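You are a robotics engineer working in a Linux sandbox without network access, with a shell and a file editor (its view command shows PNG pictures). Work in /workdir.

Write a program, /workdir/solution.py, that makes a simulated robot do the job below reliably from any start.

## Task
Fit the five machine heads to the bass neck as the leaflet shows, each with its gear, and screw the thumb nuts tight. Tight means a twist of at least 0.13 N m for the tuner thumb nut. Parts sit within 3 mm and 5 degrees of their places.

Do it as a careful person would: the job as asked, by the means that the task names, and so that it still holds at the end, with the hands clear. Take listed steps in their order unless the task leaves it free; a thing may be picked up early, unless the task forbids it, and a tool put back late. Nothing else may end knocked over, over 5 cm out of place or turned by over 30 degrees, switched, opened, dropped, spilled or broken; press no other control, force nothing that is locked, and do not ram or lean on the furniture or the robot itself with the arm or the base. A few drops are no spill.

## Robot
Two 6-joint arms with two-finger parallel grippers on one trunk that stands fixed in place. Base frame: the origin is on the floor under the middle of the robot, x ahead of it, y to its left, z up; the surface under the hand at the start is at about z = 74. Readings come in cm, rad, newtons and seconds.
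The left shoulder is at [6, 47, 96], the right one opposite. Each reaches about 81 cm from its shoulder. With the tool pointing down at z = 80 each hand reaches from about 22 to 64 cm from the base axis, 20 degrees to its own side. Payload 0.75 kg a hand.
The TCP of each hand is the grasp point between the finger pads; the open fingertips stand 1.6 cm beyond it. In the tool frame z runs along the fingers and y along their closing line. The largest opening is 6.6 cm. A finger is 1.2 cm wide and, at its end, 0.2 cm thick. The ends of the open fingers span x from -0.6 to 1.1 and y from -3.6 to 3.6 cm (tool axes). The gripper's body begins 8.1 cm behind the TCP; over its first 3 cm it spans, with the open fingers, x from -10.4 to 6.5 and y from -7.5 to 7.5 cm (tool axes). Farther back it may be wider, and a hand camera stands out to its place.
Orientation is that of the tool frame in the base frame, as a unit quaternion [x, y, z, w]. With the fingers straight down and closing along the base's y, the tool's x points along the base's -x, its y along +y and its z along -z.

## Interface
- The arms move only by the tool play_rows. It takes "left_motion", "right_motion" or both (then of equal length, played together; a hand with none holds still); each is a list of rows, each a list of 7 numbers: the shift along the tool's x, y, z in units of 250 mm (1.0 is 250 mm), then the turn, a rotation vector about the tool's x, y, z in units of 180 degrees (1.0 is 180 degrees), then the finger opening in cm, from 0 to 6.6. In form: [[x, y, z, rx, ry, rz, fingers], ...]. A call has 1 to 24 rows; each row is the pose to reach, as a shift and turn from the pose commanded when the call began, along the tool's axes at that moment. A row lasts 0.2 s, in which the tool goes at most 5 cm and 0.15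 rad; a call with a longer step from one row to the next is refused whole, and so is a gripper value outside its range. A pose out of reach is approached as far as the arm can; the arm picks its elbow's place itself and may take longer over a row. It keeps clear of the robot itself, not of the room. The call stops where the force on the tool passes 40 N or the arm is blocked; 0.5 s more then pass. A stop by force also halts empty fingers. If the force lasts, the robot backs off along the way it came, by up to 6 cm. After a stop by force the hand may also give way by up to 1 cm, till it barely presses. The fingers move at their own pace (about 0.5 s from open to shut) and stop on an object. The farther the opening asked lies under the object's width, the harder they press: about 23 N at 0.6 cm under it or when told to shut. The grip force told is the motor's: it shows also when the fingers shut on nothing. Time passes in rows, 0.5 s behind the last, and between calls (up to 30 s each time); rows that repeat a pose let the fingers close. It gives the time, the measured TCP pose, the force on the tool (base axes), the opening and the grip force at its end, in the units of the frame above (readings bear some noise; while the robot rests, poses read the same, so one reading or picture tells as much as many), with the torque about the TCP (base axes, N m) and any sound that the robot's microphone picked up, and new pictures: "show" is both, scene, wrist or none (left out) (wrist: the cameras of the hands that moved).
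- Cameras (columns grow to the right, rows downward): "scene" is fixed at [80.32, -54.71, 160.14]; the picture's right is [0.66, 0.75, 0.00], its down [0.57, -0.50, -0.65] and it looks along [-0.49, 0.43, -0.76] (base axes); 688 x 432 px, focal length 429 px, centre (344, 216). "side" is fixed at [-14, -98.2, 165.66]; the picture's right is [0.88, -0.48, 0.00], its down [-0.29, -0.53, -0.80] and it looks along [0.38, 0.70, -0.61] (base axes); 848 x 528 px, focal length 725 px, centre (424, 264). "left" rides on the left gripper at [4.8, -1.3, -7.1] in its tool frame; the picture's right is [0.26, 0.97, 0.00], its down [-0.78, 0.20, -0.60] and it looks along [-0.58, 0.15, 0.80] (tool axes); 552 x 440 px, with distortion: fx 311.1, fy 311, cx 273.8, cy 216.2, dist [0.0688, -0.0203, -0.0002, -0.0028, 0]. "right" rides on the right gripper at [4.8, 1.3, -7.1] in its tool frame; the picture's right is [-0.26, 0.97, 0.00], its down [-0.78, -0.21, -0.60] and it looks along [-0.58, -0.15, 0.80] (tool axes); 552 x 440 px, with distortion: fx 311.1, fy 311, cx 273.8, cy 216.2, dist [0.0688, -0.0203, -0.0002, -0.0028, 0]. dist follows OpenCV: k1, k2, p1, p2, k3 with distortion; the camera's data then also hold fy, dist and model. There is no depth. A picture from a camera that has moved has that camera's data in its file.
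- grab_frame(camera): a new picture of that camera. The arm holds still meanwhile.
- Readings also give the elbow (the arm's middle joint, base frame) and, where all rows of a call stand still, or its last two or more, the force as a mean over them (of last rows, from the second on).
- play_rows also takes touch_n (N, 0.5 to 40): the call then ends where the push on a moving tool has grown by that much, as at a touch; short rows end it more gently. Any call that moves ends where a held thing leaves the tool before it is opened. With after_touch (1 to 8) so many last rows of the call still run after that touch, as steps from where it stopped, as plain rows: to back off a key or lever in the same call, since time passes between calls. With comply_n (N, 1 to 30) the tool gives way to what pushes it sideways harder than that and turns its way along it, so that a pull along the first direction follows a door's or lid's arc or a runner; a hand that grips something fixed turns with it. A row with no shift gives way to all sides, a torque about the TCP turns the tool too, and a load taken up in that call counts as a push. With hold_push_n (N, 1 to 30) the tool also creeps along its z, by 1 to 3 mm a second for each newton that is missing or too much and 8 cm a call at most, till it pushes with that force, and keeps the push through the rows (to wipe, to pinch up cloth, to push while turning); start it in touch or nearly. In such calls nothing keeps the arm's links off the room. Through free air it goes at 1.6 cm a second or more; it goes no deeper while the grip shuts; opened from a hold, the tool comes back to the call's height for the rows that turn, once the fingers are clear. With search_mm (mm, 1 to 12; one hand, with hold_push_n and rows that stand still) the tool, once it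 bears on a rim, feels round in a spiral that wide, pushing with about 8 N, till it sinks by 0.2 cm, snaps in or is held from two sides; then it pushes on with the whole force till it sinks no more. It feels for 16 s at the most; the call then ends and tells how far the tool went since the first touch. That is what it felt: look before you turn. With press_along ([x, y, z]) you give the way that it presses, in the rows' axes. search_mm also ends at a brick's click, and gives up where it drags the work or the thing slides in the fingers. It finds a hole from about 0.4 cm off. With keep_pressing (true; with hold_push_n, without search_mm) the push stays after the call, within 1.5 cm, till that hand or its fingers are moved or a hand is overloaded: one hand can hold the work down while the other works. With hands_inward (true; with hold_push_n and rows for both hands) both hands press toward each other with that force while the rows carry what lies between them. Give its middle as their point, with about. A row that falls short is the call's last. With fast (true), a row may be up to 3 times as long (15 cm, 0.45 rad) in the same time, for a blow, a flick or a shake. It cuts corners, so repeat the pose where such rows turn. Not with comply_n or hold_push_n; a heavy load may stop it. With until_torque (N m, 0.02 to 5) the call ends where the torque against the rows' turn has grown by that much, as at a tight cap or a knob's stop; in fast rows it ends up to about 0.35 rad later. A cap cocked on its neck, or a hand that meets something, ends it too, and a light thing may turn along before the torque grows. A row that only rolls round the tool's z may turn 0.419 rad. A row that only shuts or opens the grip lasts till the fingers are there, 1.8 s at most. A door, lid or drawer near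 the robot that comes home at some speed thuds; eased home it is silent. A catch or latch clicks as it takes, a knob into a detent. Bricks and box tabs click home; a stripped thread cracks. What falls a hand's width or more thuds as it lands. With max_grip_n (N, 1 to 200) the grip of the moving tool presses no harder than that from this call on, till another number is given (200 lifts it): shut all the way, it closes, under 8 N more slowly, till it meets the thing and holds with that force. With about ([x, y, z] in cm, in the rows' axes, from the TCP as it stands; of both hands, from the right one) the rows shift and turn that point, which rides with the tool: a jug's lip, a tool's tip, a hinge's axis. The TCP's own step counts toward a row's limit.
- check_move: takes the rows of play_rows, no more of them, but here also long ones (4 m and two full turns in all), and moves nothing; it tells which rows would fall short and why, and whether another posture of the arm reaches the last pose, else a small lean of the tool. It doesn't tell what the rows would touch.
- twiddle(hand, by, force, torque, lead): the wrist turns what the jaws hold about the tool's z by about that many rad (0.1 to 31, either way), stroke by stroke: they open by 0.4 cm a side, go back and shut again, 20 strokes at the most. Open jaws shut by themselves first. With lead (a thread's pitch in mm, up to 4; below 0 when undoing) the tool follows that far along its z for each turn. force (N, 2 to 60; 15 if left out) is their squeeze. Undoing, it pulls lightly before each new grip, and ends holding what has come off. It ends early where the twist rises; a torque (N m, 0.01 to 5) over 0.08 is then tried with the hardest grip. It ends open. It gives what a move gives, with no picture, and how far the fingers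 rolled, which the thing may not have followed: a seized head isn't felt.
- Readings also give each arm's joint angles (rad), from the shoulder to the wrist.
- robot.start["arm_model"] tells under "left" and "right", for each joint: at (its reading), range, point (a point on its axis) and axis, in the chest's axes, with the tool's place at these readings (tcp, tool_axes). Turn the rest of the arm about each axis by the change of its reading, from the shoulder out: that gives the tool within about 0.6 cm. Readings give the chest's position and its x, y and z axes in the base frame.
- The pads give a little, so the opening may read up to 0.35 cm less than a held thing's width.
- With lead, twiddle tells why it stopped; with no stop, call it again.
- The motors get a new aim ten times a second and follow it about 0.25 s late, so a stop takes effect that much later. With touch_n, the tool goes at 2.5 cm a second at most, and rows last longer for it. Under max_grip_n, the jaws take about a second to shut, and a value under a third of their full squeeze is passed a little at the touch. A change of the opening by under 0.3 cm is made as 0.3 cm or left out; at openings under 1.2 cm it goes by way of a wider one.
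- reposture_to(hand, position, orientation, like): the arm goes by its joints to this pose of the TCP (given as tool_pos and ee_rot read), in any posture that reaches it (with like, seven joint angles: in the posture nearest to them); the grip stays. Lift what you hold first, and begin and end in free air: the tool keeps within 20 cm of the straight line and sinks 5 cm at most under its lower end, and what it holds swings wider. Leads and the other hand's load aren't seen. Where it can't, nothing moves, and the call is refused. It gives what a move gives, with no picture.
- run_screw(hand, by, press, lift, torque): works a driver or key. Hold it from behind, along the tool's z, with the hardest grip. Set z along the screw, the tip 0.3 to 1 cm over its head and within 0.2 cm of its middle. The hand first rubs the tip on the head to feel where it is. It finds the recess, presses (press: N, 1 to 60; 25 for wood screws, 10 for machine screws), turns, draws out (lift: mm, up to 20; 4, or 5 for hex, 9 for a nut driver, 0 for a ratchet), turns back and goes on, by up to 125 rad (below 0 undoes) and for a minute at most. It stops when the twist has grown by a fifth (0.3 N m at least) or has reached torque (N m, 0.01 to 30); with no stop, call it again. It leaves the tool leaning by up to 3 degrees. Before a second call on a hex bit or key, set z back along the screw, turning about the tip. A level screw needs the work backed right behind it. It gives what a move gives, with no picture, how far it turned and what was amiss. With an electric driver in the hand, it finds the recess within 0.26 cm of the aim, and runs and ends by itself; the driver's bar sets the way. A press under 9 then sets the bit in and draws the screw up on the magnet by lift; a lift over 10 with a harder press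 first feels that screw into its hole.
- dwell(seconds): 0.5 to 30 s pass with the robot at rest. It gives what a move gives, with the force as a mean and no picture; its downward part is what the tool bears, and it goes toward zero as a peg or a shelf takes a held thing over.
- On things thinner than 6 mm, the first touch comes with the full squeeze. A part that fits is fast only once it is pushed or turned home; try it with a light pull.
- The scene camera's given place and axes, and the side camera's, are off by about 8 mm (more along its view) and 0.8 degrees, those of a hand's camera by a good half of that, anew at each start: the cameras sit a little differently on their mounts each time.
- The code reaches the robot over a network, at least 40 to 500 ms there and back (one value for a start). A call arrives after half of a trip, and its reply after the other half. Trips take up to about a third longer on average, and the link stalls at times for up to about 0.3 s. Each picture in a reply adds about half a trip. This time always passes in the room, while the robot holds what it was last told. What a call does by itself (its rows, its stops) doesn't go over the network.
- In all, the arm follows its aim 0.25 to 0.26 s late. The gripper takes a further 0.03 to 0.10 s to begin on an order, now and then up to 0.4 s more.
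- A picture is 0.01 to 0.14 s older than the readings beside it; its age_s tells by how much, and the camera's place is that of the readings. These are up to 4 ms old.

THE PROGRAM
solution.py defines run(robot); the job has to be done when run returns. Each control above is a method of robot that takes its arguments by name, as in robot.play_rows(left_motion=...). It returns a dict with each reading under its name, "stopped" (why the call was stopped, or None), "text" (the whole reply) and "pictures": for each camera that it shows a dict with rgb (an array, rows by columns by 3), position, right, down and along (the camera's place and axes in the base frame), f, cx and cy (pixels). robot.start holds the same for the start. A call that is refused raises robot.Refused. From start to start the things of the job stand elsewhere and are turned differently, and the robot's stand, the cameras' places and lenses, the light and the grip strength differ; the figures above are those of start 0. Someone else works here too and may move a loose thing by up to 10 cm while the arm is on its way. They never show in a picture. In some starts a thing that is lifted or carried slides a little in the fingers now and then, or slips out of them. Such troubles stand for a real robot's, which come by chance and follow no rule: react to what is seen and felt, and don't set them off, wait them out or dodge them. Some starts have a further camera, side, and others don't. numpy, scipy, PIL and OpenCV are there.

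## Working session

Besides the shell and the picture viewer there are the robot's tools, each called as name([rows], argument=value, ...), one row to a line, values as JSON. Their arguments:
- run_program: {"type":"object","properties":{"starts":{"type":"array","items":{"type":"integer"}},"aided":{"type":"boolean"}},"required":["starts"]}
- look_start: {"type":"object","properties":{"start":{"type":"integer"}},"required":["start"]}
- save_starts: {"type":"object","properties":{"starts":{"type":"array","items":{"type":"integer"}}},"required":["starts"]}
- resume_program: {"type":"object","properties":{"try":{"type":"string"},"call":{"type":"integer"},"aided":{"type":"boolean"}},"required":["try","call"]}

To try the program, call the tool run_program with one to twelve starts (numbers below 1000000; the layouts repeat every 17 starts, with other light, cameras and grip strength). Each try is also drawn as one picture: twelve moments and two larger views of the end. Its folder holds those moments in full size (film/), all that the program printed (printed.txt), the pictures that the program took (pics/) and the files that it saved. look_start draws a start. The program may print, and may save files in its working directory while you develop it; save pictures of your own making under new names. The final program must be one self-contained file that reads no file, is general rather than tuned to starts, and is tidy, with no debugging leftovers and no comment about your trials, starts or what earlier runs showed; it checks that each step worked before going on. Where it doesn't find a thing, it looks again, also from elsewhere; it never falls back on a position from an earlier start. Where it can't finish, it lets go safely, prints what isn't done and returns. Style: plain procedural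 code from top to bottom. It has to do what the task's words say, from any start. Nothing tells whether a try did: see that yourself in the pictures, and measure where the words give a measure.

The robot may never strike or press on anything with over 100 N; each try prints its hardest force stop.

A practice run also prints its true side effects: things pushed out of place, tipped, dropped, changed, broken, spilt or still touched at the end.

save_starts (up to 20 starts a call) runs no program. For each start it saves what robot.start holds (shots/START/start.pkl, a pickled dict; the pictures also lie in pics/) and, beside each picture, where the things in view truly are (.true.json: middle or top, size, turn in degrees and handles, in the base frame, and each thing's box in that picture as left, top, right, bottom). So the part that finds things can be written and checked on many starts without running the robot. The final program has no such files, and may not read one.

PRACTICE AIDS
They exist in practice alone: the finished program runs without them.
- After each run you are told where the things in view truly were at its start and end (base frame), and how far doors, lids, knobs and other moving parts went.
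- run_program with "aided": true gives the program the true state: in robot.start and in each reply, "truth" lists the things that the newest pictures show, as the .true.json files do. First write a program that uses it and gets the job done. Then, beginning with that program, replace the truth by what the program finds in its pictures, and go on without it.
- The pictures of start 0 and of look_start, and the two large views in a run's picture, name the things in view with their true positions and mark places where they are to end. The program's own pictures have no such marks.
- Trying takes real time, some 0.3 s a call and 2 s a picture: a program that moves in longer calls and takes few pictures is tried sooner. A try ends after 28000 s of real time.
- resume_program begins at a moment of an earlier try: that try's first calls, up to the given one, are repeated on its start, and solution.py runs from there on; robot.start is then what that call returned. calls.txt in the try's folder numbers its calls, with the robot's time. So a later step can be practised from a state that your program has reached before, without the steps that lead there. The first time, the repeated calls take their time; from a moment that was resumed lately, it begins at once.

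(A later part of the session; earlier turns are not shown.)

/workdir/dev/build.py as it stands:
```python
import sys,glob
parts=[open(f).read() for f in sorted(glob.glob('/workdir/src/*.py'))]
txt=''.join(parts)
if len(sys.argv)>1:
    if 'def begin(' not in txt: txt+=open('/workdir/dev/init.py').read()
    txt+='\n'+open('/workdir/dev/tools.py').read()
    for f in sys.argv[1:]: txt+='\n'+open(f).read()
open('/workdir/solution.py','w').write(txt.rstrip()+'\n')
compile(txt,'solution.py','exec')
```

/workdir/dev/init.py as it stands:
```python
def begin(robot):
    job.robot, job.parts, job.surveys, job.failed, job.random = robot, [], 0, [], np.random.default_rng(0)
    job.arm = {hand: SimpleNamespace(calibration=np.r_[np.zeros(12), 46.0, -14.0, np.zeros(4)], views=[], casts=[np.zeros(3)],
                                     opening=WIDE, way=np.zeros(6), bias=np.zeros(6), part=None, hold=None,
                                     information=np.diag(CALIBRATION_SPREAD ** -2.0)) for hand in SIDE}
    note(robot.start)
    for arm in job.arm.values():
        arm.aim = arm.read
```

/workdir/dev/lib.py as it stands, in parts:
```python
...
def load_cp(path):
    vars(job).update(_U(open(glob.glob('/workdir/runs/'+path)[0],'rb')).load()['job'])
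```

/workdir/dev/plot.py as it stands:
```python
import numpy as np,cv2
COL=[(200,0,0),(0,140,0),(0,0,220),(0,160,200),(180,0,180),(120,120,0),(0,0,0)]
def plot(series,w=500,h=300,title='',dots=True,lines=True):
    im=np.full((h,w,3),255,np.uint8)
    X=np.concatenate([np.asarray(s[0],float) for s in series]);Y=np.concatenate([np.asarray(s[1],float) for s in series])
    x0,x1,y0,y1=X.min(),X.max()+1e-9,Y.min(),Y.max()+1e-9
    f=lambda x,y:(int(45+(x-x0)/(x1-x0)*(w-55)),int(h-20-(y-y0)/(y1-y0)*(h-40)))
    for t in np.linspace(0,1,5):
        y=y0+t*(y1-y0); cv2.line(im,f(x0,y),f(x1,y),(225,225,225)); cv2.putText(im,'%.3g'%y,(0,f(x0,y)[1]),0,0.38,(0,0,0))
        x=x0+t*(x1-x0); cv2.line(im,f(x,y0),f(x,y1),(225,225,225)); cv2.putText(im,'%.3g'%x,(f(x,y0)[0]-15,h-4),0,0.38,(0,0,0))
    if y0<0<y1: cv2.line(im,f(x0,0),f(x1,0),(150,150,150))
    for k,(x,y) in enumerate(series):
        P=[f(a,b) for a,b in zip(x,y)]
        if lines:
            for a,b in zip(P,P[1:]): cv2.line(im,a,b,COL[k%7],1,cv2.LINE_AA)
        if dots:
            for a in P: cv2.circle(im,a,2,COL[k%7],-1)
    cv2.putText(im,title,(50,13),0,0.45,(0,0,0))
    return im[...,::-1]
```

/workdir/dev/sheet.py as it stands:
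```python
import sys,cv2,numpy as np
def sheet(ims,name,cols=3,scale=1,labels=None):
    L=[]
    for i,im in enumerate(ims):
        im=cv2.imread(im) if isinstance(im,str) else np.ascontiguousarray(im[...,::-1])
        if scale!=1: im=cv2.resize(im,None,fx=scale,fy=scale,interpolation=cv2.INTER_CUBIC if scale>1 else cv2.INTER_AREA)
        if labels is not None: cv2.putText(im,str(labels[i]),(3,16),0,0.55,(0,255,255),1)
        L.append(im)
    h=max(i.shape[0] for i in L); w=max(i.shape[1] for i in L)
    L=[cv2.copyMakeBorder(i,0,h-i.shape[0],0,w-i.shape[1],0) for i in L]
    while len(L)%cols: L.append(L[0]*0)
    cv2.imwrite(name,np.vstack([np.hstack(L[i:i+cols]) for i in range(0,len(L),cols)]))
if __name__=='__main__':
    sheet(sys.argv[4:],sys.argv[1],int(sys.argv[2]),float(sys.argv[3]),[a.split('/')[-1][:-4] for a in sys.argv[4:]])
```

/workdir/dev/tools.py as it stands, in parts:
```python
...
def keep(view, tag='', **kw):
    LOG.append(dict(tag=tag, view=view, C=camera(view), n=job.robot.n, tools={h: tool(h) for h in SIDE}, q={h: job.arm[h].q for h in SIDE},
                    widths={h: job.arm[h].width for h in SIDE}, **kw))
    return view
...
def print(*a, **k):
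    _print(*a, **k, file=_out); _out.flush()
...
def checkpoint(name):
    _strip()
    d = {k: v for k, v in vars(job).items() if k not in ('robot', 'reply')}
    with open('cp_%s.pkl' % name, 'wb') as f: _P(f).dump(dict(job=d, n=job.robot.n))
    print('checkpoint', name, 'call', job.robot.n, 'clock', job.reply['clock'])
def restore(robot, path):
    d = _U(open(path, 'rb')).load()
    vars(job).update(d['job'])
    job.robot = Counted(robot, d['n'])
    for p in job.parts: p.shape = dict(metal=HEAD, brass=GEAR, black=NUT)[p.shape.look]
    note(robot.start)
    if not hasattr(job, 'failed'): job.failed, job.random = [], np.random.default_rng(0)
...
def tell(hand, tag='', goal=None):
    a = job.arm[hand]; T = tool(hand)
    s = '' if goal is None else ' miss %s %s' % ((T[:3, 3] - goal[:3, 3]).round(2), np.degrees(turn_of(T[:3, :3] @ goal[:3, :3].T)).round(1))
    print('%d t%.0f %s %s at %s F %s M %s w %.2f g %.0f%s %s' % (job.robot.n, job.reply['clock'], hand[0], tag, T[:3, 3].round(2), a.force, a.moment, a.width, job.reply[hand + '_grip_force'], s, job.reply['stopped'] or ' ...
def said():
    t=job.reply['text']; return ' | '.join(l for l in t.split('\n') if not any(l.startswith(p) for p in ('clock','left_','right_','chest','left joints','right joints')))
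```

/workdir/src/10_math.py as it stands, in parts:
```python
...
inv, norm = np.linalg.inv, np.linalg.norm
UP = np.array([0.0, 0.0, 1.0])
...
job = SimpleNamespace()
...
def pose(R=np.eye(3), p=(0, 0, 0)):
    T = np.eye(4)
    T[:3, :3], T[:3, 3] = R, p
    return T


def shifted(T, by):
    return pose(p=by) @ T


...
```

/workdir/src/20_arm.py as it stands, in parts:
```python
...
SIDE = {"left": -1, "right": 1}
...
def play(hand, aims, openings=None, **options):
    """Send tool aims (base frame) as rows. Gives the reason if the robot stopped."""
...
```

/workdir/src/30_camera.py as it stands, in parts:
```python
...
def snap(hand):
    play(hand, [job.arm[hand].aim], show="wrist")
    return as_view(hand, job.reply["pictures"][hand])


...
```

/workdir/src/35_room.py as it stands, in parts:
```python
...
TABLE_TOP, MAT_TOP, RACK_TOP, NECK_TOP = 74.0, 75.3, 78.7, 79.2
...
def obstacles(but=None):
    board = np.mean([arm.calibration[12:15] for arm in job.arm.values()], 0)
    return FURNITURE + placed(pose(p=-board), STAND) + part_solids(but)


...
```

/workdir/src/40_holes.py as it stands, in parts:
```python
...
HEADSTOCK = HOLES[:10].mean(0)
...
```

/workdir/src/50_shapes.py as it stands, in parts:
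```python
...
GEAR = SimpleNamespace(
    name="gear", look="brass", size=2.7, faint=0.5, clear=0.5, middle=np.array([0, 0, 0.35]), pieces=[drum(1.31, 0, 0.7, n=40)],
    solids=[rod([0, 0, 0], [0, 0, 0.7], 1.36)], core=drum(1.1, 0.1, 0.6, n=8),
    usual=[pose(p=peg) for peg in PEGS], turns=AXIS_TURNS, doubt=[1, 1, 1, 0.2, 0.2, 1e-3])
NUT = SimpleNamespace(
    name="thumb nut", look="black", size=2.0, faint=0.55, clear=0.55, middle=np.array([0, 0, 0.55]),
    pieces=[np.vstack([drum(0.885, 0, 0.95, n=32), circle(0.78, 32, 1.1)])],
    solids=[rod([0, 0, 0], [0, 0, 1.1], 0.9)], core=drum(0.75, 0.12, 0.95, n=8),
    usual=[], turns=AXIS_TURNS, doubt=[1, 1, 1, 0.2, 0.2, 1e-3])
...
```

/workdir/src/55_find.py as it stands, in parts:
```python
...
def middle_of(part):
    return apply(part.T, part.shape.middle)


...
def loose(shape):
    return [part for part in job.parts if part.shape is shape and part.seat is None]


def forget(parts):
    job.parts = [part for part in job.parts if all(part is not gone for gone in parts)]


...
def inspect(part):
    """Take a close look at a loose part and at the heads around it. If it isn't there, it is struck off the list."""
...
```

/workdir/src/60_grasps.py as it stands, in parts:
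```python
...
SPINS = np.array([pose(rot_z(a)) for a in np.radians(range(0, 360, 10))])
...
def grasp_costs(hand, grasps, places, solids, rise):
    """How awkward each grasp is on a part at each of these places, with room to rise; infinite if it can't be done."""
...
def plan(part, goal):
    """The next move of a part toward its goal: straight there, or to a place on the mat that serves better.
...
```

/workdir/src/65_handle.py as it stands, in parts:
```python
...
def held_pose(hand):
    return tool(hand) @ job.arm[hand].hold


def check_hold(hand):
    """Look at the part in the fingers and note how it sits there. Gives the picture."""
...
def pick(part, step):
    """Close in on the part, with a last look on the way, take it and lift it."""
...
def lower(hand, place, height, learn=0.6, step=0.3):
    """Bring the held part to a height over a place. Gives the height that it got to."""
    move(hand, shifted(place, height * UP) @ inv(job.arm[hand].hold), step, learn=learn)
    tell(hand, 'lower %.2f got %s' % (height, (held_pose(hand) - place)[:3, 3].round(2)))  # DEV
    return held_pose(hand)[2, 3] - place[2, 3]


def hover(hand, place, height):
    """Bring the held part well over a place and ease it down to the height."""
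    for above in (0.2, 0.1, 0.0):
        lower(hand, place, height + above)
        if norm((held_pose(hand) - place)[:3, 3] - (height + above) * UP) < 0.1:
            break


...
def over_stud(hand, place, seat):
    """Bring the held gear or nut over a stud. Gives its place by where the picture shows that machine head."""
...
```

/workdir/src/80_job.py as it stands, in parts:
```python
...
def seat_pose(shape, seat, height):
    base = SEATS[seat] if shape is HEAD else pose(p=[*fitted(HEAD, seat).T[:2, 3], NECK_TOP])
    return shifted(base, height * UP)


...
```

View /workdir/start0/pics/000_scene.png

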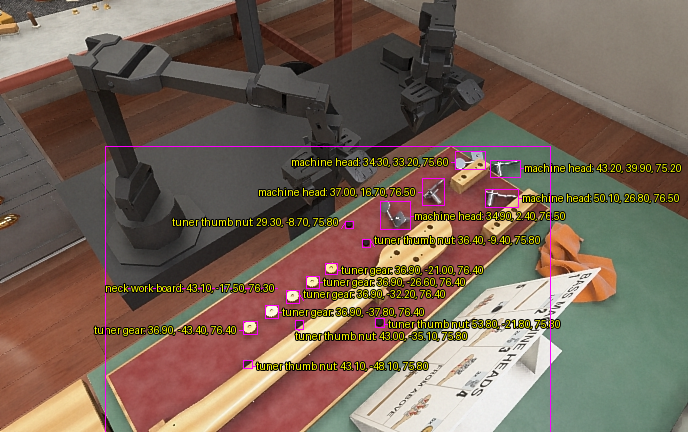

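```bash
cd /workdir && ls runs | tail -30; ls runs/030_start5 runs/030_start5/film; cat exp/e16.py; ls exp; cat runs/030_start0/out.txt | sed -n 1,140p | cut -c1-200
```

```text
015_start9
016_start9
017_start9
018_start9
019_start9
020_start9
021_start9
022_start0
022_start10
022_start12
022_start3
023_start0
023_start10
023_start12
023_start3
024_start10
024_start12
024_start15
025_start12
026_start15
027_start5
028_start15
029_start0
029_start5
029_start9
030_start0
030_start5
030_start9
031_start22
031_start9
runs/030_start5:
calls.txt
cp_brass.pkl
cp_metal.pkl
cp_over.pkl
film
film.png
log.pkl
out.txt
pics
printed.txt
solution.py

runs/030_start5/film:
00_0s.png
01_34s.png
02_67s.png
03_117s.png
04_205s.png
05_284s.png
06_397s.png
07_559s.png
08_727s.png
09_899s.png
10_1049s.png
11_1220s.png
@guarded
def run(robot):
    st=int(_os.getcwd().split('start')[-1]) if 'start' in _os.getcwd() else 9
    begin(Counted(robot))
    park('right'); park('left')
    rng=np.random.default_rng(1)
    for hand,(x,y),lean in [('right',(54,5),0.72),('right',(54,5),-0.72),('right',(50,-3),-0.3),('left',(52,3),0.5),('left',(42,10),-0.2)]:
        park(OTHER[hand])
        d=np.array([x,y])-shoulder(hand)[:2]; az=np.arctan2(d[1],d[0])+0.25
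        R=rot_z(az+(0 if lean>0 else np.pi))@rot_z(np.pi)@DOWN@rot_y(lean)
        T0=pose(R,np.array([x,y,88.0])-job.arm[hand].calibration[12:15])
        print(hand,joints_for(hand,T0))
        if slack(joints_for(hand,T0))<0: continue
        travel(hand,T0)
        for k in range(30):
            T=shifted(T0,rng.normal(size=3)*[0.12,0.12,0.5]*(k%3==0)-UP*0.3*(k%3)) if k%3==0 else shifted(T,-0.35*UP)
            move(hand,T,0.3); tell(hand,'',T)
e1.py
e10.py
e11.py
e12.py
e13.py
e14.py
e15.py
e16.py
e2.py
e3.py
e4.py
e5.py
e6.py
e7.py
e8.py
e9.py
checkpoint over call 71 clock 142.9
machine head [-7.9 51.3 76.6] 0.73
machine head [-7.3 18.8 76.9] 0.65
machine head [-6.6 32.9 77. ] 0.62
machine head [ 5.6 44.2 77. ] 0.56
gear [-6.2 -3.5 76.5] 0.84
gear [ -6.2 -14.7  76.6] 0.76
gear [-6.2 -9.1 76.5] 0.75
gear [  6.2 -17.   77.5] 0.71
gear [ -6.2 -25.9  76.8] 0.71
gear [ -6.1 -20.3  76.6] 0.71
gear [-3.7 42.3 78.7] 0.56
gear [-4.1 48.3 78.8] 0.52
thumb nut [10.8 -4.3 75.8] 0.83
thumb nut [ -0.  -17.6  75.9] 0.83
thumb nut [-6.7  8.1 75.8] 0.8
thumb nut [-13.8   8.8  75.8] 0.75
thumb nut [  0.1 -30.6  76. ] 0.74
PLAN 77 machine head 0 right stud 20.0 [-5.6 18.8 77.6] tilt 57.0 [ 6.1 17.4 79.2] 0.79 q 0.66
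   last look q 0.70 [-0.08 -0.1   0.1 ] 2.2
   last look q 0.71 [-0.01 -0.03  0.  ] 0.2
85 t204 r at part at [-5.87 17.32 79.27] F [-4.  -7.2  4.1] M [-0.07  0.15  0.03] w 1.84 g 0 miss [-0.07 -0.18 -0.13] [-0.1 -0.1 -0.1] 
86 t205 r shut at [-5.86 17.43 79.31] F [-6.8 -8.   2.8] M [ 0.06 -0.09 -0.03] w 0.66 g 23 miss [-0.06 -0.07 -0.1 ] [-0.1 -0.1  0.4] 
   hold n 247 share 0.94 like 0.68 w 0.66 [ 0.11  0.01 -0.03] [-1.7 -0.9 -0. ]
   hold n 249 share 0.99 like 0.72 w 0.66 [ 0.11  0.02 -0.06] [-2.6 -1.5 -0. ]
92 t219 r lower 3.80 got [-0.    0.04  3.75] at [ 5.89 16.72 84.95] F [16.2 16.4 -3.3] M [-0.17  0.1   0.01] w 0.66 g 24 
   hold n 247 share 0.99 like 0.73 w 0.66 [ 0.11  0.02 -0.06] [-2.7 -1.5 -0. ]
   holes [[-0.02, -0.03, 0.0], [-0.02, -0.03, 0.0]]
94 t221 r lower 3.55 got [0.08 0.11 3.68] at [ 5.95 16.75 84.88] F [15.6 13.8 -2.9] M [-0.17  0.08  0.01] w 0.66 g 22 
95 t222 r lower 3.45 got [0.04 0.03 3.41] at [ 5.9  16.68 84.61] F [17.  15.3 -3.5] M [-0.05  0.23 -0.11] w 0.66 g 24 
96 t224 r lower 2.45 got [ 0.03 -0.01  2.58] at [ 5.88 16.64 83.78] F [2.5 0.9 3. ] M [-0.13  0.11 -0.04] w 0.66 g 23 
97 t226 r lower 1.70 got [0.05 0.01 1.8 ] at [ 5.91 16.66 83.  ] F [2.5 2.1 2.9] M [-0.19  0.09 -0.03] w 0.66 g 23 
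98 t227 r lower 0.80 got [-0.01 -0.03  0.94] at [ 5.84 16.62 82.14] F [3.6 1.8 2.7] M [-0.14  0.08 -0.09] w 0.66 g 23 
99 t230 r lower -0.20 got [ 0.09 -0.01  0.1 ] at [ 5.94 16.64 81.3 ] F [4.2 4.6 4.1] M [-0.16  0.09 -0.08] w 0.66 g 23 
SEAT machine head 0 [ 0.09 -0.01  0.14] [0.3 0.6 0. ] q 0.73
PLAN 114 machine head 1 right stud 28.0 [-5.9 31.4 77.6] tilt 57.0 [ 6.1 11.6 79.2] 0.9 q 0.60
   last look q 0.63 [-0.16 -0.04  0.07] 3.0
   last look q 0.63 [ 0.07  0.03 -0.05] 1.3
122 t282 r at part at [-7.   30.62 79.11] F [ -7.1 -15.2   3.3] M [-0.1   0.02 -0.15] w 1.86 g 0 miss [ 0.01 -0.09 -0.16] [ 0.   0.4 -0.2] 
123 t283 r shut at [-6.92 30.65 79.16] F [ -7.8 -16.6   3.8] M [ 0.18  0.03 -0.01] w 0.65 g 23 miss [ 0.09 -0.06 -0.12] [-0.2  0.3 -0.2] 
   hold n 257 share 0.97 like 0.61 w 0.65 [ 0.09 -0.02  0.07] [-1.6  3.   1.5]
   hold n 256 share 0.97 like 0.74 w 0.65 [ 0.1  -0.01  0.01] [-2.4  0.1  1.2]
128 t295 r lower 3.80 got [-0.26  0.    3.8 ] at [ 5.28 10.79 84.67] F [-10.5  -6.3   0.3] M [ 0.06 -0.1  -0.12] w 0.65 g 23 
   hold n 254 share 0.96 like 0.73 w 0.65 [ 0.1  -0.01  0.02] [-2.5  0.3  1.2]
   holes [[-0.02, -0.02, 0.0], [-0.01, -0.03, 0.0], [-0.01, -0.03, 0.0]]
130 t297 r lower 3.55 got [-0.21  0.05  3.53] at [ 5.34 10.82 84.4 ] F [-9.5 -5.7  1.3] M [-0.09  0.09 -0.01] w 0.65 g 23 
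131 t298 r lower 3.45 got [0.04 0.05 3.61] at [ 5.57 10.81 84.46] F [-3.6 -1.9  1.8] M [-0.06  0.19  0.05] w 0.65 g 23 
132 t299 r lower 3.35 got [ 0.17 -0.01  3.51] at [ 5.69 10.76 84.36] F [-3.6 -4.1  1.1] M [-0.06  0.15  0.1 ] w 0.65 g 23 
133 t301 r lower 2.45 got [0.14 0.11 2.59] at [ 5.65 10.87 83.44] F [1.5 0.3 3.6] M [-0.16  0.13 -0.03] w 0.65 g 23 
134 t303 r lower 1.70 got [0.2  0.13 2.03] at [ 5.7  10.87 82.87] F [2.2 2.9 3.5] M [-0.08  0.18 -0.02] w 0.65 g 23 
135 t304 r lower 0.80 got [0.17 0.1  1.02] at [ 5.69 10.85 81.86] F [0.5 0.4 3.9] M [-0.14  0.15 -0.02] w 0.65 g 23 
136 t307 r lower -0.20 got [ 0.1  -0.    0.15] at [ 5.62 10.76 81.01] F [-10.2  -9.6   8.9] M [-0.01 -0.09  0.04] w 0.65 g 23 
SEAT machine head 1 [0.1  0.   0.04] [ 1.1 -1.2  1.3] q 0.70
PLAN 150 machine head 2 left stud 28.0 [ 4.5 43.  77.6] tilt 57.0 [ 1.9  9.6 79.2] 0.85 q 0.48
   last look q 0.53 [-0.08  0.13  0.13] 1.2
   last look q 0.52 [ 0.01 -0.05 -0.08] 0.8
157 t353 l at part at [ 3.91 44.   79.42] F [-6.5  3.   3.6] M [-0.02  0.09 -0.09] w 1.86 g 0 miss [-0.13  0.   -0.  ] [ 0.3 -0.  -0.5] 
158 t354 l shut at [ 4.06 43.9  79.49] F [-3.   1.9  4.3] M [ 0.01  0.1  -0.03] w 0.66 g 22 miss [ 0.02 -0.1   0.07] [-0.  -0.2 -0.1] 
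  ! 159 play_rows left joints allow a turn about the tool's z of: [1.92, -4.189] | stopped in row 8 (left hand): the held thing left the tool; the commanded pose is now the measured one
Trying again: the left hand was stopped: stopped in row 8 (left hand): the held thing left the tool; the commanded pose is now the measured one
PLAN 165 machine head 2 left stud -28.0 [-7.7 53.  77.2] tilt 27.0 [ 1.9  9.6 79.2] 0.82 q 0.65
   last look q 0.53 [-0.01 -0.02  0.07] 1.3
   last look q 0.44 [-0.    0.03 -0.02] 0.5
172 t382 l at part at [-7.08 52.04 79.37] F [ 1.1 -1.4  3.1] M [0.07 0.1  0.03] w 1.91 g 0 miss [ 0.19 -0.23  0.15] [-0.2 -0.1 -0.3] 
173 t383 l shut at [-6.99 52.24 79.37] F [ 0.  -0.6  4. ] M [0.1  0.03 0.03] w 0.65 g 23 miss [ 0.28 -0.03  0.15] [-0.2 -0.2  0.1] 
   hold n 336 share 0.80 like 0.61 w 0.65 [ 0.   -0.03 -0.04] [1.5 0.2 0.2]
   hold n 335 share 0.68 like 0.64 w 0.65 [ 0.02 -0.03  0.  ] [1.9 0.8 0.5]
178 t393 l lower 3.80 got [0.1  0.18 3.24] at [ 2.    9.72 84.88] F [-12.6  16.5   1.4] M [ 0.02 -0.14  0.02] w 0.65 g 23 
   hold n 336 share 0.64 like 0.61 w 0.65 [ 0.06 -0.12  0.03] [-2.1 -1.   0.7]
   holes [[0.02, 0.02, 0.0]]
180 t396 l lower 3.55 got [ 0.16 -0.23  3.16] at [ 2.06  9.42 84.77] F [ 14.1 -19.6  -4.9] M [0.14 0.03 0.06] w 0.65 g 23 
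181 t397 l lower 3.45 got [ 0.1  -0.06  3.33] at [ 1.98  9.61 84.94] F [ 13.6 -18.2  -3.6] M [0.11 0.14 0.05] w 0.65 g 23 
182 t398 l lower 3.35 got [0.02 0.06 3.34] at [ 1.9   9.73 84.95] F [ 13.3 -17.9  -4.4] M [0.08 0.12 0.04] w 0.65 g 24 
183 t400 l lower 2.45 got [ 0.13 -0.13  3.16] at [ 1.99  9.56 84.77] F [-3.2  5.7  3.9] M [ 0.15  0.02 -0.04] w 0.65 g 24 
184 t401 l lower 3.75 got [-0.16  0.    3.3 ] at [ 1.87  9.67 84.91] F [ 2.7 -4.4 -7.1] M [-0.04 -0.18 -0.05] w 0.65 g 23 
185 t402 l lower 3.55 got [-0.15  0.07  3.22] at [ 1.88  9.74 84.83] F [ 6.5 -8.8 -0.8] M [0.18 0.07 0.02] w 0.65 g 23 
186 t403 l lower 3.45 got [-0.15  0.08  3.22] at [ 1.88  9.75 84.83] F [-6.4  8.5 -1.1] M [-0.11 -0.1  -0.06] w 0.65 g 23 
187 t404 l lower 3.35 got [ 0.01 -0.01  3.66] at [ 2.03  9.66 85.27] F [-12.   14.3   0.2] M [-0.1  -0.11 -0.02] w 0.65 g 22 
188 t407 l lower 2.45 got [ 0.29 -0.35  3.2 ] at [ 2.28  9.37 84.81] F [ 5.  -8.5  5. ] M [0.12 0.01 0.02] w 0.65 g 23 
189 t408 l lower 3.75 got [ 0.34 -0.02  3.84] at [ 2.07  9.67 85.45] F [ 11.9 -14.7  -4.6] M [-0.13 -0.11 -0.05] w 0.65 g 23 
190 t410 l lower 3.55 got [0.26 0.04 3.65] at [ 2.    9.72 85.26] F [ 13.5 -18.4  -4.1] M [0.14 0.16 0.04] w 0.65 g 23 
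191 t411 l lower 3.45 got [0.16 0.02 3.59] at [ 1.9  9.7 85.2] F [ 13.8 -15.8  -2.9] M [0.06 0.14 0.07] w 0.65 g 23 
192 t412 l lower 3.35 got [ 0.11 -0.02  3.49] at [ 1.85  9.67 85.1 ] F [ 2.2 -2.8  2.6] M [0.15 0.08 0.04] w 0.65 g 23 
193 t414 l lower 2.45 got [ 0.19 -0.24  3.15] at [ 1.92  9.46 84.76] F [-2.4  4.3  5. ] M [0.05 0.11 0.  ] w 0.65 g 23 
194 t416 l lower 3.75 got [-0.04 -0.14  3.66] at [ 1.91  9.66 85.27] F [ 11.5 -16.5  -4.3] M [-0.07 -0.1   0.09] w 0.65 g 23 
   hold n 340 share 0.46 like 0.51 w 0.65 [ 0.1  -0.23  0.08] [-8.7 -3.3  1.1]
196 t419 l lower 3.55 got [-0.14 -0.04  3.36] at [ 1.77  9.88 84.91] F [ 11.3 -16.1  -4.9] M [0.06 0.04 0.07] w 0.65 g 23 
197 t420 l lower 3.45 got [-0.09 -0.1   3.44] at [ 1.81  9.86 84.99] F [ 11.7 -16.1  -4.5] M [0.16 0.09 0.02] w 0.65 g 23 
198 t421 l lower 3.35 got [0.01 0.09 3.34] at [ 1.92 10.05 84.9 ] F [ 2.2 -3.4  1.1] M [ 0.06 -0.01  0.02] w 0.65 g 23 
199 t423 l lower 2.45 got [-0.1  -0.3   3.21] at [ 1.78  9.67 84.76] F [-3.1  5.2  3.7] M [ 0.1   0.19 -0.13] w 0.38 g 8 
  ! 200 play_rows left joints allow a turn about the tool's z of: [2.793, -3.316] | stopped in row 1 (left hand): the held thing left the tool; the commanded pose is now the measured one
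Trying again: the left hand was stopped: stopped in row 1 (left hand): the held thing left the tool; the commanded pose is now the measured one
Trying again: no machine head lies where one was seen
Skipped a view: the right hand's camera can't get a view
Skipped a view: the right hand's camera can't get a view
Skipped a view: the left hand's camera can't get a view
Trying again: no hand can get hold of the machine head
Trying again: no machine head lies where one was seen
Trying again: no machine head lies where one was seen
Trying again: no hand can get hold of the machine head
Trying again: no machine head lies where one was seen
Trying again: no hand can get hold of the machine head
Trying again: no hand can get hold of the machine head
Trying again: no hand can get hold of the machine head
Trying again: no hand can get hold of the machine head
Traceback (most recent call last):
  File "solution.py", line 1484, in run
    try: f(robot)
         ~^^^^^^^
  File "solution.py", line 1508, in run
    fit_part(shape, seat)
    ~~~~~~~~^^^^^^^^^^^^^
  File "solution.py", line 1419, in fit_part
    raise Trouble("a %s can't be fitted" % shape.name)
<run_path>.Trouble: a machine head can't be fitted
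```

```bash
cd /workdir && grep -l -i "stroke" exp/*.py; cat exp/e12.py | head -80; ls runs/021_start9 runs/020_start9; tail -30 runs/021_start9/out.txt | cut -c1-220
```

```text
def run(robot):
    begin(Counted(robot))
    try:
        park('right'); find_board('left'); calibrate_arm('left')
        job.arm['right'].calibration[12:15]=job.arm['left'].calibration[12:15]
        park('left'); find_board('right'); calibrate_arm('right')
        survey([HEAD,GEAR,NUT])
        checkpoint('over')
        for p in job.parts:
            m=middle_of(p); print(p.shape.name,m.round(1),round(p.quality,2))
            if p.shape is not GEAR or m[1]>-10:
                try:
                    for v in look(nearer_hand(m),m,18 if p.shape is HEAD else 14,3): keep(v,'close',H=p.T,shape=p.shape.look,part=job.parts.index(p) if 0 else id(p))
                except Trouble as e: print(e)
    finally:
        save()
runs/020_start9:
calls.txt
cp_turned.pkl
cp_under.pkl
film
film.png
log.pkl
pics
printed.txt
solution.py

runs/021_start9:
calls.txt
cp_turned.pkl
film
film.png
log.pkl
pics
printed.txt
solution.pytail: cannot open 'runs/021_start9/out.txt' for reading: No such file or directory
```

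```bash
cd /workdir && tail -25 runs/030_start5/out.txt | cut -c1-200; tail -5 runs/030_start5/calls.txt | cut -c1-300; cat runs/030_start5/printed.txt | tail; ls runs/030_start5/pics | tail -4
```

```text
   stud q 0.79 [ 0.11 -0.03  0.05]
555 t1135 r lower 0.95 got [ 0.2  -0.28  0.79] at [ 2.15 14.47 82.69] F [ 7.8 10.9 -4.6] M [ 0.02 -0.11 -0.08] w 2.42 g 29 
556 t1137 r lower 0.85 got [-0.13 -0.21  0.49] at [ 1.84 14.55 82.39] F [-11.4 -15.4  -0.3] M [ 0.1   0.03 -0.1 ] w 2.42 g 29 
557 t1138 r lower 0.75 got [0.04 0.02 0.86] at [ 1.99 14.76 82.75] F [13.7 17.6 -3.5] M [-0.07  0.14 -0.11] w 2.42 g 29 
558 t1140 r lower 0.05 got [0.04 0.04 0.31] at [ 1.99 14.78 82.2 ] F [-0.3 -1.4  3.4] M [-0.13  0.07 -0.08] w 2.42 g 29 
559 t1142 r lower 1.15 got [-0.09 -0.22  1.22] at [ 2.01 14.52 83.11] F [ 5.5  8.5 -3.7] M [-0.09  0.15 -0.08] w 2.42 g 29 
560 t1143 r lower 0.95 got [-0.08 -0.22  0.88] at [ 2.02 14.53 82.78] F [-11.3 -15.8   0.4] M [ 0.12 -0.05  0.1 ] w 2.42 g 29 
561 t1144 r lower 0.85 got [-0.01 -0.11  0.82] at [ 2.09 14.64 82.71] F [-11.4 -16.    0.3] M [ 0.09 -0.03  0.12] w 2.42 g 29 
562 t1145 r lower 0.75 got [-0.07 -0.05  0.82] at [ 2.03 14.7  82.71] F [-5.6 -9.2  1.1] M [-0.06  0.05  0.11] w 2.42 g 29 
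563 t1147 r lower 0.05 got [-0.06  0.08  0.04] at [ 2.04 14.83 81.93] F [-3.1 -5.7  1.3] M [-0.08  0.09  0.07] w 2.42 g 29 
SEAT gear 3 [ 0.17 -0.05  0.04] [-0.   2.   1.1] q 0.86
PLAN 576 gear 4 right rim 20.0 [ -6.1 -25.9  76.1] tilt 0.0 [ 1.9 21.1 80.2] 0.13 q 0.90
   last look q 0.64 [0.01 0.02 0.  ] 0.0
   last look q 0.73 [-0.02 -0.01  0.  ] 0.0
583 t1189 r at part at [ -5.84 -25.08  77.7 ] F [0.9 1.6 3.5] M [-0.05  0.12 -0.01] w 3.62 g 0 miss [-0.01  0.07 -0.07] [-0.   0.2  0.1] 
584 t1190 r shut at [ -5.84 -25.13  77.68] F [1.5 1.7 4.5] M [-0.03  0.1   0.04] w 2.40 g 29 miss [-0.01  0.02 -0.09] [-0.1  0.  -0.1] 
   hold n 56 share 0.53 like 0.96 w 2.40 [-0.04 -0.03  0.09] [-0.   3.4  0. ]
589 t1203 r lower 1.60 got [ 0.21 -0.22  1.  ] at [ 1.97 20.07 82.81] F [13.7 18.8 -3.4] M [-0.18  0.02  0.13] w 2.40 g 29 
   hold n 55 share 0.55 like 0.86 w 2.40 [0.02 0.01 0.06] [-0. -5.  0.]
   stud q 0.66 [0.02 0.   0.04]
591 t1205 r lower 0.95 got [-0.08 -0.07  0.79] at [ 1.71 20.22 82.64] F [ 7.5 11.1 -2.4] M [-0.03 -0.03 -0.01] w 2.40 g 29 
592 t1206 r lower 0.85 got [ 0.01 -0.    0.85] at [ 1.8  20.27 82.69] F [13.5 21.2 -2.3] M [-0.15  0.09 -0.07] w 2.40 g 29 
593 t1208 r lower 0.05 got [ 0.11 -0.09  0.07] at [ 1.9  20.18 81.91] F [-1.8 -4.2  1.9] M [-0.11  0.12  0.05] w 2.40 g 29 
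SEAT gear 4 [ 0.08 -0.03  0.1 ] [3.4 0.6 1.7] q 0.87
checkpoint brass call 599 clock 1219.3
595 1212.1 s play_rows
596 1213.5 s play_rows
597 1214.3 s play_rows
598 1218.5 s play_rows
599 1219.3 s play_rows
655_right.json
655_right.png
657_right.json
657_right.png
```

```bash
cd /workdir && sed -n '/^def run(robot)/,$p' runs/020_start9/solution.py | tail -75 | cut -c1-220; tail -22 runs/021_start9/printed.txt | cut -c1-220;  sed -n '/^def run(robot)/,$p' runs/021_start9/solution.py | tail -45 | cut -c1-220
```

```text
def run(robot):
    restore(robot,'/workdir/runs/019_start9/cp_on.pkl')
    h='right'; arm=job.arm[h]; S=SEATS[4]; c=S[:3,3]; S0=pose(p=c)
    try:
        X=job.held
        at=lambda z,a=0: shifted(pose(rot_z(a),c),z*UP)@inv(X)
        follow(h,arc(h,at(1.0,0.4),-0.25,c),learn=0); held_at(h,X,S0,[0,0,0],'turn M %s'%arm.moment)
        follow(h,[joints_for(h,at(1.35,0.15))],learn=0)
        grip(h,2.8); held_at(h,X,S0,[0,0,0],'open')
        follow(h,straight(h,shifted(tool(h),4*UP),0.5)); keep(snap('left'),'watch',H=shifted(S0,1.4*UP),shape='black')
        sh=shoulder(h)-arm.calibration[12:15]; b=np.arctan2(*(c-sh)[1::-1]); print('bearing',b)
        G=lambda a,z=1.45: pinch(axes_for(0.85,b+a,b+a),c+(z+0.3)*UP,0.3)
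        for a in (-0.5,-0.4,0,0.4,0.5): print(a,joints_for(h,G(a)),clearance(G(a)[None],gripper(2.6),FURNITURE))
        A=0.35
        travel(h,shifted(G(A),3*UP),2.8); lower(h,G(A)); tell(h,'at nut',G(A)); keep(snap(h),'own',H=shifted(S0,1.4*UP),shape='black')
        checkpoint('under')
        for k in range(30):
            grip(h,0,max_grip_n=15); w=arm.width
            follow(h,arc(h,G(A),-2*A,c,-0.2),learn=0,rest=2)
            T=tool(h); m=miss_of(h,G(-A),TIP)
            print(job.robot.n,k,'w %.2f %.2f'%(w,arm.width),'tau6 %.3f'%(arm.moment@T[:3,2]),'M',arm.moment,'F',arm.force,'miss',m[:3].round(2),np.degrees(m[3:]).round(1),said())
            follow(h,[joints_for(h,G(-A))],learn=0); grip(h,2.7)
            follow(h,arc(h,G(-A),2*A,c),learn=0.5)
            if k%3==0: keep(snap(h),'own',H=shifted(S0,1.4*UP),shape='black'); keep(snap('left'),'watch',H=shifted(S0,1.4*UP),shape='black')
        checkpoint('turned')
    finally:
        save()
432 9 w 1.62 1.62 tau [-1.032 -3.203  0.182  0.256  0.84   0.189] dq [ -4. -35.   7.  78.   6. -81.]  [ 0.2  -0.07  0.9 ] 0.74
438 10 w 1.62 1.62 tau [-1.299 -2.168  1.352  0.559  1.444  0.303] dq [ -3. -35.   9.  57.  -2. -62.]  [ 0.24 -0.11  0.86] 0.77
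444 11 w 1.62 1.62 tau [-1.282 -2.76   0.304  0.077  0.829  0.068] dq [ -3. -36.  16.  67.  -1. -63.]  [ 0.22 -0.07  0.86] 0.83
451 12 w 1.62 1.62 tau [-1.805 -2.592  0.678  0.097  1.144  0.094] dq [ -1. -30.   5.  61.   8. -54.]  [ 0.23 -0.09  0.85] 0.75
459 13 w 1.62 1.60 tau [-1.432 -2.298  0.776  0.322  1.     0.205] dq [ -2. -34.  10.  65.   2. -65.]  [ 0.25 -0.12  0.83] 0.8
467 14 w 1.62 1.60 tau [-0.787 -2.475  0.693  0.361  0.984  0.182] dq [ -4. -37.  17.  67.  -8. -70.]  [ 0.24 -0.1   0.84] 0.79
475 15 w 1.62 1.62 tau [-1.331 -3.031  0.544  0.274  1.12   0.178] dq [ -3. -34.  10.  74.  -1. -77.]  [ 0.27 -0.1   0.82] 0.78
483 16 w 1.62 1.62 tau [-1.431 -2.094  0.938  0.336  1.091  0.195] dq [ -2. -35.  13.  55.   1. -55.]  [ 0.25 -0.11  0.8 ] 0.65
491 17 w 1.62 1.62 tau [-1.245 -2.481  1.075  0.464  1.295  0.254] dq [ -2. -33.   5.  62.   7. -64.]  [ 0.25 -0.09  0.8 ] 0.72
499 18 w 1.62 1.54 tau [-1.886 -2.911  0.181 -0.297  1.084 -0.117] dq [ -4. -36.  18.  73.  -4. -55.]  [ 0.23 -0.1   0.79] 0.76
507 19 w 1.62 1.54 tau [-0.72  -2.986  0.26  -0.091  0.849 -0.081] dq [ -4. -32.   8.  80.   3. -68.]  [ 0.23 -0.1   0.8 ] 0.68
515 20 w 1.57 1.60 tau [-1.949 -3.064  0.404  0.134  1.193  0.151] dq [ -4. -36.  14.  74.   3. -69.]  [ 0.2  -0.16  0.78] 0.65
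523 21 w 1.68 1.65 tau [-1.3   -2.089  0.96   0.372  1.057  0.169] dq [ -1. -34.   8.  62.   7. -59.]  [ 0.18 -0.19  0.8 ] 0.66
531 22 w 1.68 1.57 tau [-1.821 -2.251  0.894  0.08   1.177  0.013] dq [ -2. -36.  14.  61.  -1. -57.]  [ 0.13 -0.24  0.79] 0.64
539 23 w 1.68 1.48 tau [-1.389 -2.856  0.503  0.185  1.02   0.125] dq [ -3. -35.  10.  69.   2. -67.]  [ 0.08 -0.26  0.79] 0.65
547 24 w 1.65 0.00 tau [ 0.219 -0.483  0.051  0.056  0.153  0.052] dq [0. 0. 0. 0. 0. 0.] stopped in row 6 (right hand): the held thing left the tool; the commanded pose is now the measured one [-0.07 -0.22  0.78] 0.68
555 25 w 0.00 0.00 tau [-1.47  -0.809  2.24   0.087  1.969 -0.044] dq [  6.  18. -24.  -9.  12.  12.]  [-0.08 -0.27  0.81] 0.67
563 26 w 0.00 0.00 tau [-1.415 -0.944  1.962  0.075  1.835 -0.022] dq [  7.  16. -15. -18.   9.  24.]  [-0.12 -0.28  0.82] 0.65
571 27 w 0.00 0.00 tau [-2.212 -1.645  1.479 -0.127  1.828 -0.066] dq [  4.  18. -10. -12.   6.  20.]  [-0.1  -0.29  0.81] 0.65
579 28 w 0.00 0.00 tau [-2.019 -2.867  0.643 -0.215  1.565 -0.053] dq [  7.  21. -13. -10.  13.  18.]  [-0.11 -0.27  0.8 ] 0.67
587 29 w 1.46 0.00 tau [ 1.385 -0.024  0.17   0.114  0.136  0.01 ] dq [0. 0. 0. 0. 0. 0.] stopped in row 4 (right hand): the held thing left the tool; the commanded pose is now the measured one [-0.09 -0.24  0.81] 0.7
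checkpoint turned call 592 clock 990.1
def run(robot):
    restore(robot,'/workdir/runs/020_start9/cp_turned.pkl')
    h='right'; arm=job.arm[h]; S=SEATS[4]; c=S[:3,3]; S0=pose(p=c)
    try:
        sh=shoulder(h)-arm.calibration[12:15]; b=np.arctan2(*(c-sh)[1::-1])
        G=lambda a,z=1.35: pinch(axes_for(0.85,b+a,b+a),c+(z+0.3)*UP,0.3)
        A=0.35
        N=shifted(S0,1.05*UP)
        for k in range(30):
            grip(h,0,max_grip_n=15 if k<20 else 200); w=arm.width
            if k>=12: keep(snap(h),'shut',H=N,shape='black')
            follow(h,arc(h,G(A),-2*A,c,-0.2),learn=0,rest=0)
            T=tool(h); m=miss_of(h,G(-A),TIP)
            print(job.robot.n,k,'w %.2f %.2f'%(w,arm.width),'tau',torques(h),'dq',(1000*(inverse(h,arm.aim)-arm.q)).round(0),said(),end=' ')
            if k>=12: keep(snap(h),'end',H=N,shape='black')
            follow(h,[joints_for(h,G(-A))],learn=0); grip(h,2.7)
            follow(h,arc(h,G(-A),2*A,c),learn=0.5)
            v=keep(snap(h),'own',H=N,shape='black')
            N,share,n=fit(NUT,on_board([v]),N,[.05,.05,.3,.001,.001,.001],[6,4,3,2]); print((N[:3,3]-c).round(2),round(share,2)); LOG[-1]['H']=N
        checkpoint('turned')
    finally:
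        save()
```

```bash
cd /workdir && cat > exp/e17.py <<'EOF'
@guarded
def run(robot):
    restore(robot,'/workdir/runs/030_start5/cp_brass.pkl')
    NUT.level, NUT.release = 0.87, 1.4
    for p in job.parts: print(p.shape.name,p.seat,middle_of(p).round(2))
    seat=1
    part=min(loose(NUT), key=lambda p: norm(middle_of(p) - HEADSTOCK))
    inspect(part)
    step=plan(part, seat_pose(NUT,seat,NUT.release))
    print('PLAN', step.hand, np.degrees(np.arcsin(step.grasp.T[2,0])), step.start[:3,3], step.end[:3,3], step.cost)
    pick(part,step); hand=step.hand; arm=job.arm[hand]
    place=over_stud(hand,step.end,seat)
    job.place,job.hand=place,hand
    checkpoint('stud')
    for off in [(0,0),(0.1,0),(-0.1,0),(0,0.1),(0,-0.1),(0.2,0),(-0.2,0),(0,0.2),(0,-0.2),(0.3,0),(0,0.3),(0,0)]:
        there=shifted(place,[*off,0]); print('offset',off)
        lower(hand,there,0.9,0)
        hover(hand,there,0.35)
        lower(hand,there,-0.3,0,0.15)
        print('   ==> ',(held_pose(hand)-place)[:3,3].round(2))
        keep(snap(hand),'press',held=arm.hold,shape='black')
    for off in [(0.3,0),(0,-0.3),(-0.2,0.2)]:
        there=shifted(place,[*off,0]); print('search from',off)
        lower(hand,there,0.9,0); check_hold(hand)
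        hover(hand,there,0.25)
        d=arm.aim[:3,:3].T@-UP
        play(hand,[arm.aim]*3,hold_push_n=4,search_mm=4,press_along=[float(x) for x in d])
        tell(hand,'searched'); print(said()); print('   ==> ',(held_pose(hand)-place)[:3,3].round(2))
        arm.aim=arm.read; keep(snap(hand),'press',held=arm.hold,shape='black')
EOF
python3 dev/build.py exp/e17.py
```

```text
(no output)
```

resume_program(try="030_start5", call=599)

```text
start 5: the program ran to its end; ended at 1234 s after 6 calls; force stops 0; side effects: none; picture: runs/032_start5/film.png
truly, at the start (base frame, cm): machine head middle [50.9, 43.9, 75.1], turned -163.0 degrees; tuner gear middle [31.9, -16.0, 76.4], turned -90.0 degrees; machine head middle [36.8, 23.4, 76.5], turned -111.0 degrees; tuner gear middle [31.9, -21.6, 76.4], turned -90.0 degrees; machine head middle [48.3, 23.0, 77.8], turned 135.0 degrees; tuner gear middle [31.9, -27.2, 76.4], turned -90.0 degrees; machine head middle [33.2, 47.3, 75.2], turned 74.0 degrees; tuner gear middle [31.9, -32.8, 76.4], turned -90.0 degrees; machine head middle [22.3, 6.4, 75.8], turned -121.0 degrees; tuner gear middle [31.9, -38.4, 76.4], turned -90.0 degrees; tuner thumb nut middle [27.0, -5.8, 75.8], turned 24.0 degrees; tuner thumb nut middle [36.9, -22.9, 75.8], turned -174.0 degrees; tuner thumb nut middle [47.4, -12.4, 75.8], turned -123.0 degrees; tuner thumb nut middle [26.4, -14.4, 75.8], turned 69.0 degrees; tuner thumb nut middle [28.0, -40.3, 75.8], turned -95.0 degrees; neck work board middle [38.1, -12.5, 76.3], turned -90.0 degrees
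truly, at the end (base frame, cm): machine head middle [37.4, 1.7, 78.4], turned -90.0 degrees; tuner gear middle [44.3, 4.9, 79.7], turned -152.0 degrees; machine head middle [47.0, 0.1, 78.4], turned 90.0 degrees; tuner gear middle [44.3, -0.9, 79.7], turned -16.0 degrees; machine head middle [47.0, 5.9, 78.4], turned 89.0 degrees; tuner gear middle [40.1, -3.0, 79.7], turned -22.0 degrees; machine head middle [37.4, 7.7, 78.4], turned -93.0 degrees; tuner gear middle [40.1, 2.8, 79.7], turned 158.0 degrees; machine head middle [37.4, -4.0, 78.4], turned -91.0 degrees; tuner gear middle [40.1, 8.6, 79.7], turned 102.0 degrees; tuner thumb nut middle [27.0, -5.8, 75.8], turned 24.0 degrees; tuner thumb nut middle [36.9, -22.9, 75.8], turned -174.0 degrees; tuner thumb nut middle [47.4, -12.4, 75.8], turned -123.0 degrees; tuner thumb nut middle [26.4, -14.4, 75.8], turned 69.0 degrees; tuner thumb nut middle [28.0, -40.3, 75.8], turned -95.0 degrees; neck work board middle [38.1, -12.5, 76.3], turned -90.0 degrees
FAILED Trouble('no hand can get hold of the thumb nut')
```

```bash
cd /workdir; cat runs/032_start5/out.txt; cat > /tmp/t.py <<'EOF'
exec(open('/workdir/dev/lib.py').read())
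load_cp('030_start5/cp_brass.pkl')
part=min(loose(NUT), key=lambda p: norm(middle_of(p) - HEADSTOCK))
print(part.T)
for seat in range(5):
  goal=seat_pose(NUT,seat,1.4)
  for hand in SIDE:
    c=grasp_costs(hand,NUT.grasps,goal@SPINS,obstacles(part),NUT.rise); print(seat,hand,np.isfinite(c).sum(),c.min())
for p in loose(NUT):
  for hand in SIDE:
    c=grasp_costs(hand,NUT.grasps,pose(p=p.T[:3,3]*[1,1,0]+MAT_TOP*UP)@SPINS,obstacles(p),NUT.rise); print(middle_of(p),hand,np.isfinite(c).sum(),c.min())
EOF
python3 /tmp/t.py
```

```text
machine head 0 [ 7.7  18.3  79.22]
machine head 1 [ 7.74 12.61 79.19]
machine head 3 [ 0.34 14.38 79.23]
machine head 2 [ 0.31  8.57 79.21]
machine head 4 [ 0.37 20.23 79.24]
gear 2 [ 1.95  9.49 79.8 ]
gear 3 [ 2.02 15.34 79.76]
gear 4 [ 2.01 21.09 79.82]
gear 1 [ 6.14 11.58 79.82]
gear 0 [ 6.17 17.38 79.8 ]
gear None [ 6.87  0.02 77.76]
thumb nut None [ 9.32  0.11 75.75]
thumb nut None [-11.16   6.76  75.7 ]
thumb nut None [ -1.18 -10.38  75.72]
thumb nut None [-11.69  -1.95  75.66]
thumb nut None [-10.06 -27.81  75.75]
Traceback (most recent call last):
  File "solution.py", line 1486, in run
    try: f(robot)
         ~^^^^^^^
  File "solution.py", line 1506, in run
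    step=plan(part, seat_pose(NUT,seat,NUT.release))
  File "solution.py", line 1193, in plan
    raise Trouble("no hand can get hold of the %s" % shape.name)
<run_path>.Trouble: no hand can get hold of the thumb nut

[[ 0.49   0.87   0.057  9.285]
 [-0.857  0.493 -0.149  0.194]
 [-0.158  0.025  0.987 75.21 ]
 [ 0.     0.     0.     1.   ]]
0 left 297 0.0
0 right 139 0.06067704206004165
1 left 187 0.015215421388718049
1 right 222 0.015215421388718049
2 left 226 0.015215421388718049
2 right 358 0.0
3 left 378 0.0
3 right 240 0.015215421388718049
4 left 436 0.0
4 right 144 0.06357557139144009
[ 9.316  0.112 75.753] left 0 inf
[ 9.316  0.112 75.753] right 0 inf
[-11.163   6.759  75.698] left 95 0.005162538023233966
[-11.163   6.759  75.698] right 172 0.0
[ -1.177 -10.385  75.717] left 0 inf
[ -1.177 -10.385  75.717] right 170 0.0
[-11.694  -1.951  75.664] left 21 0.0939934861974269
[-11.694  -1.951  75.664] right 176 0.0
[-10.056 -27.808  75.748] left 0 inf
[-10.056 -27.808  75.748] right 256 0.015215421388718049
```

View /workdir/runs/032_start5/film.png

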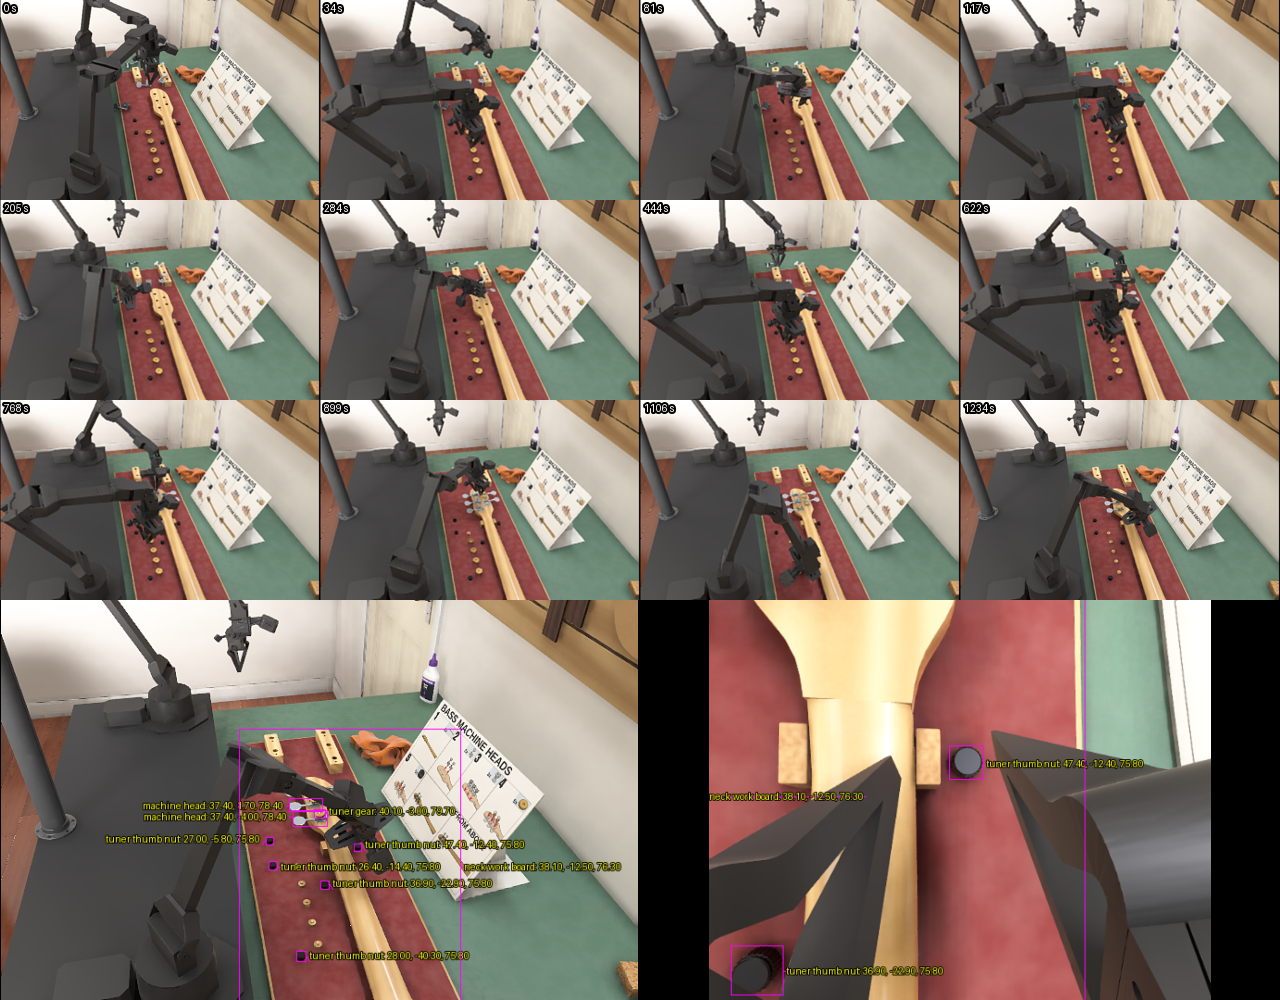

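```bash
cd /workdir && python3 - <<'EOF'
s=open('exp/e17.py').read()
s=s.replace("    part=min(loose(NUT), key=lambda p: norm(middle_of(p) - HEADSTOCK))\n","    forget(loose(GEAR))\n    part=min(loose(NUT), key=lambda p: norm(middle_of(p) - [-11,7,75]))\n")
open('exp/e17.py','w').write(s)
EOF
python3 dev/build.py exp/e17.py
```

```text
(no output)
```

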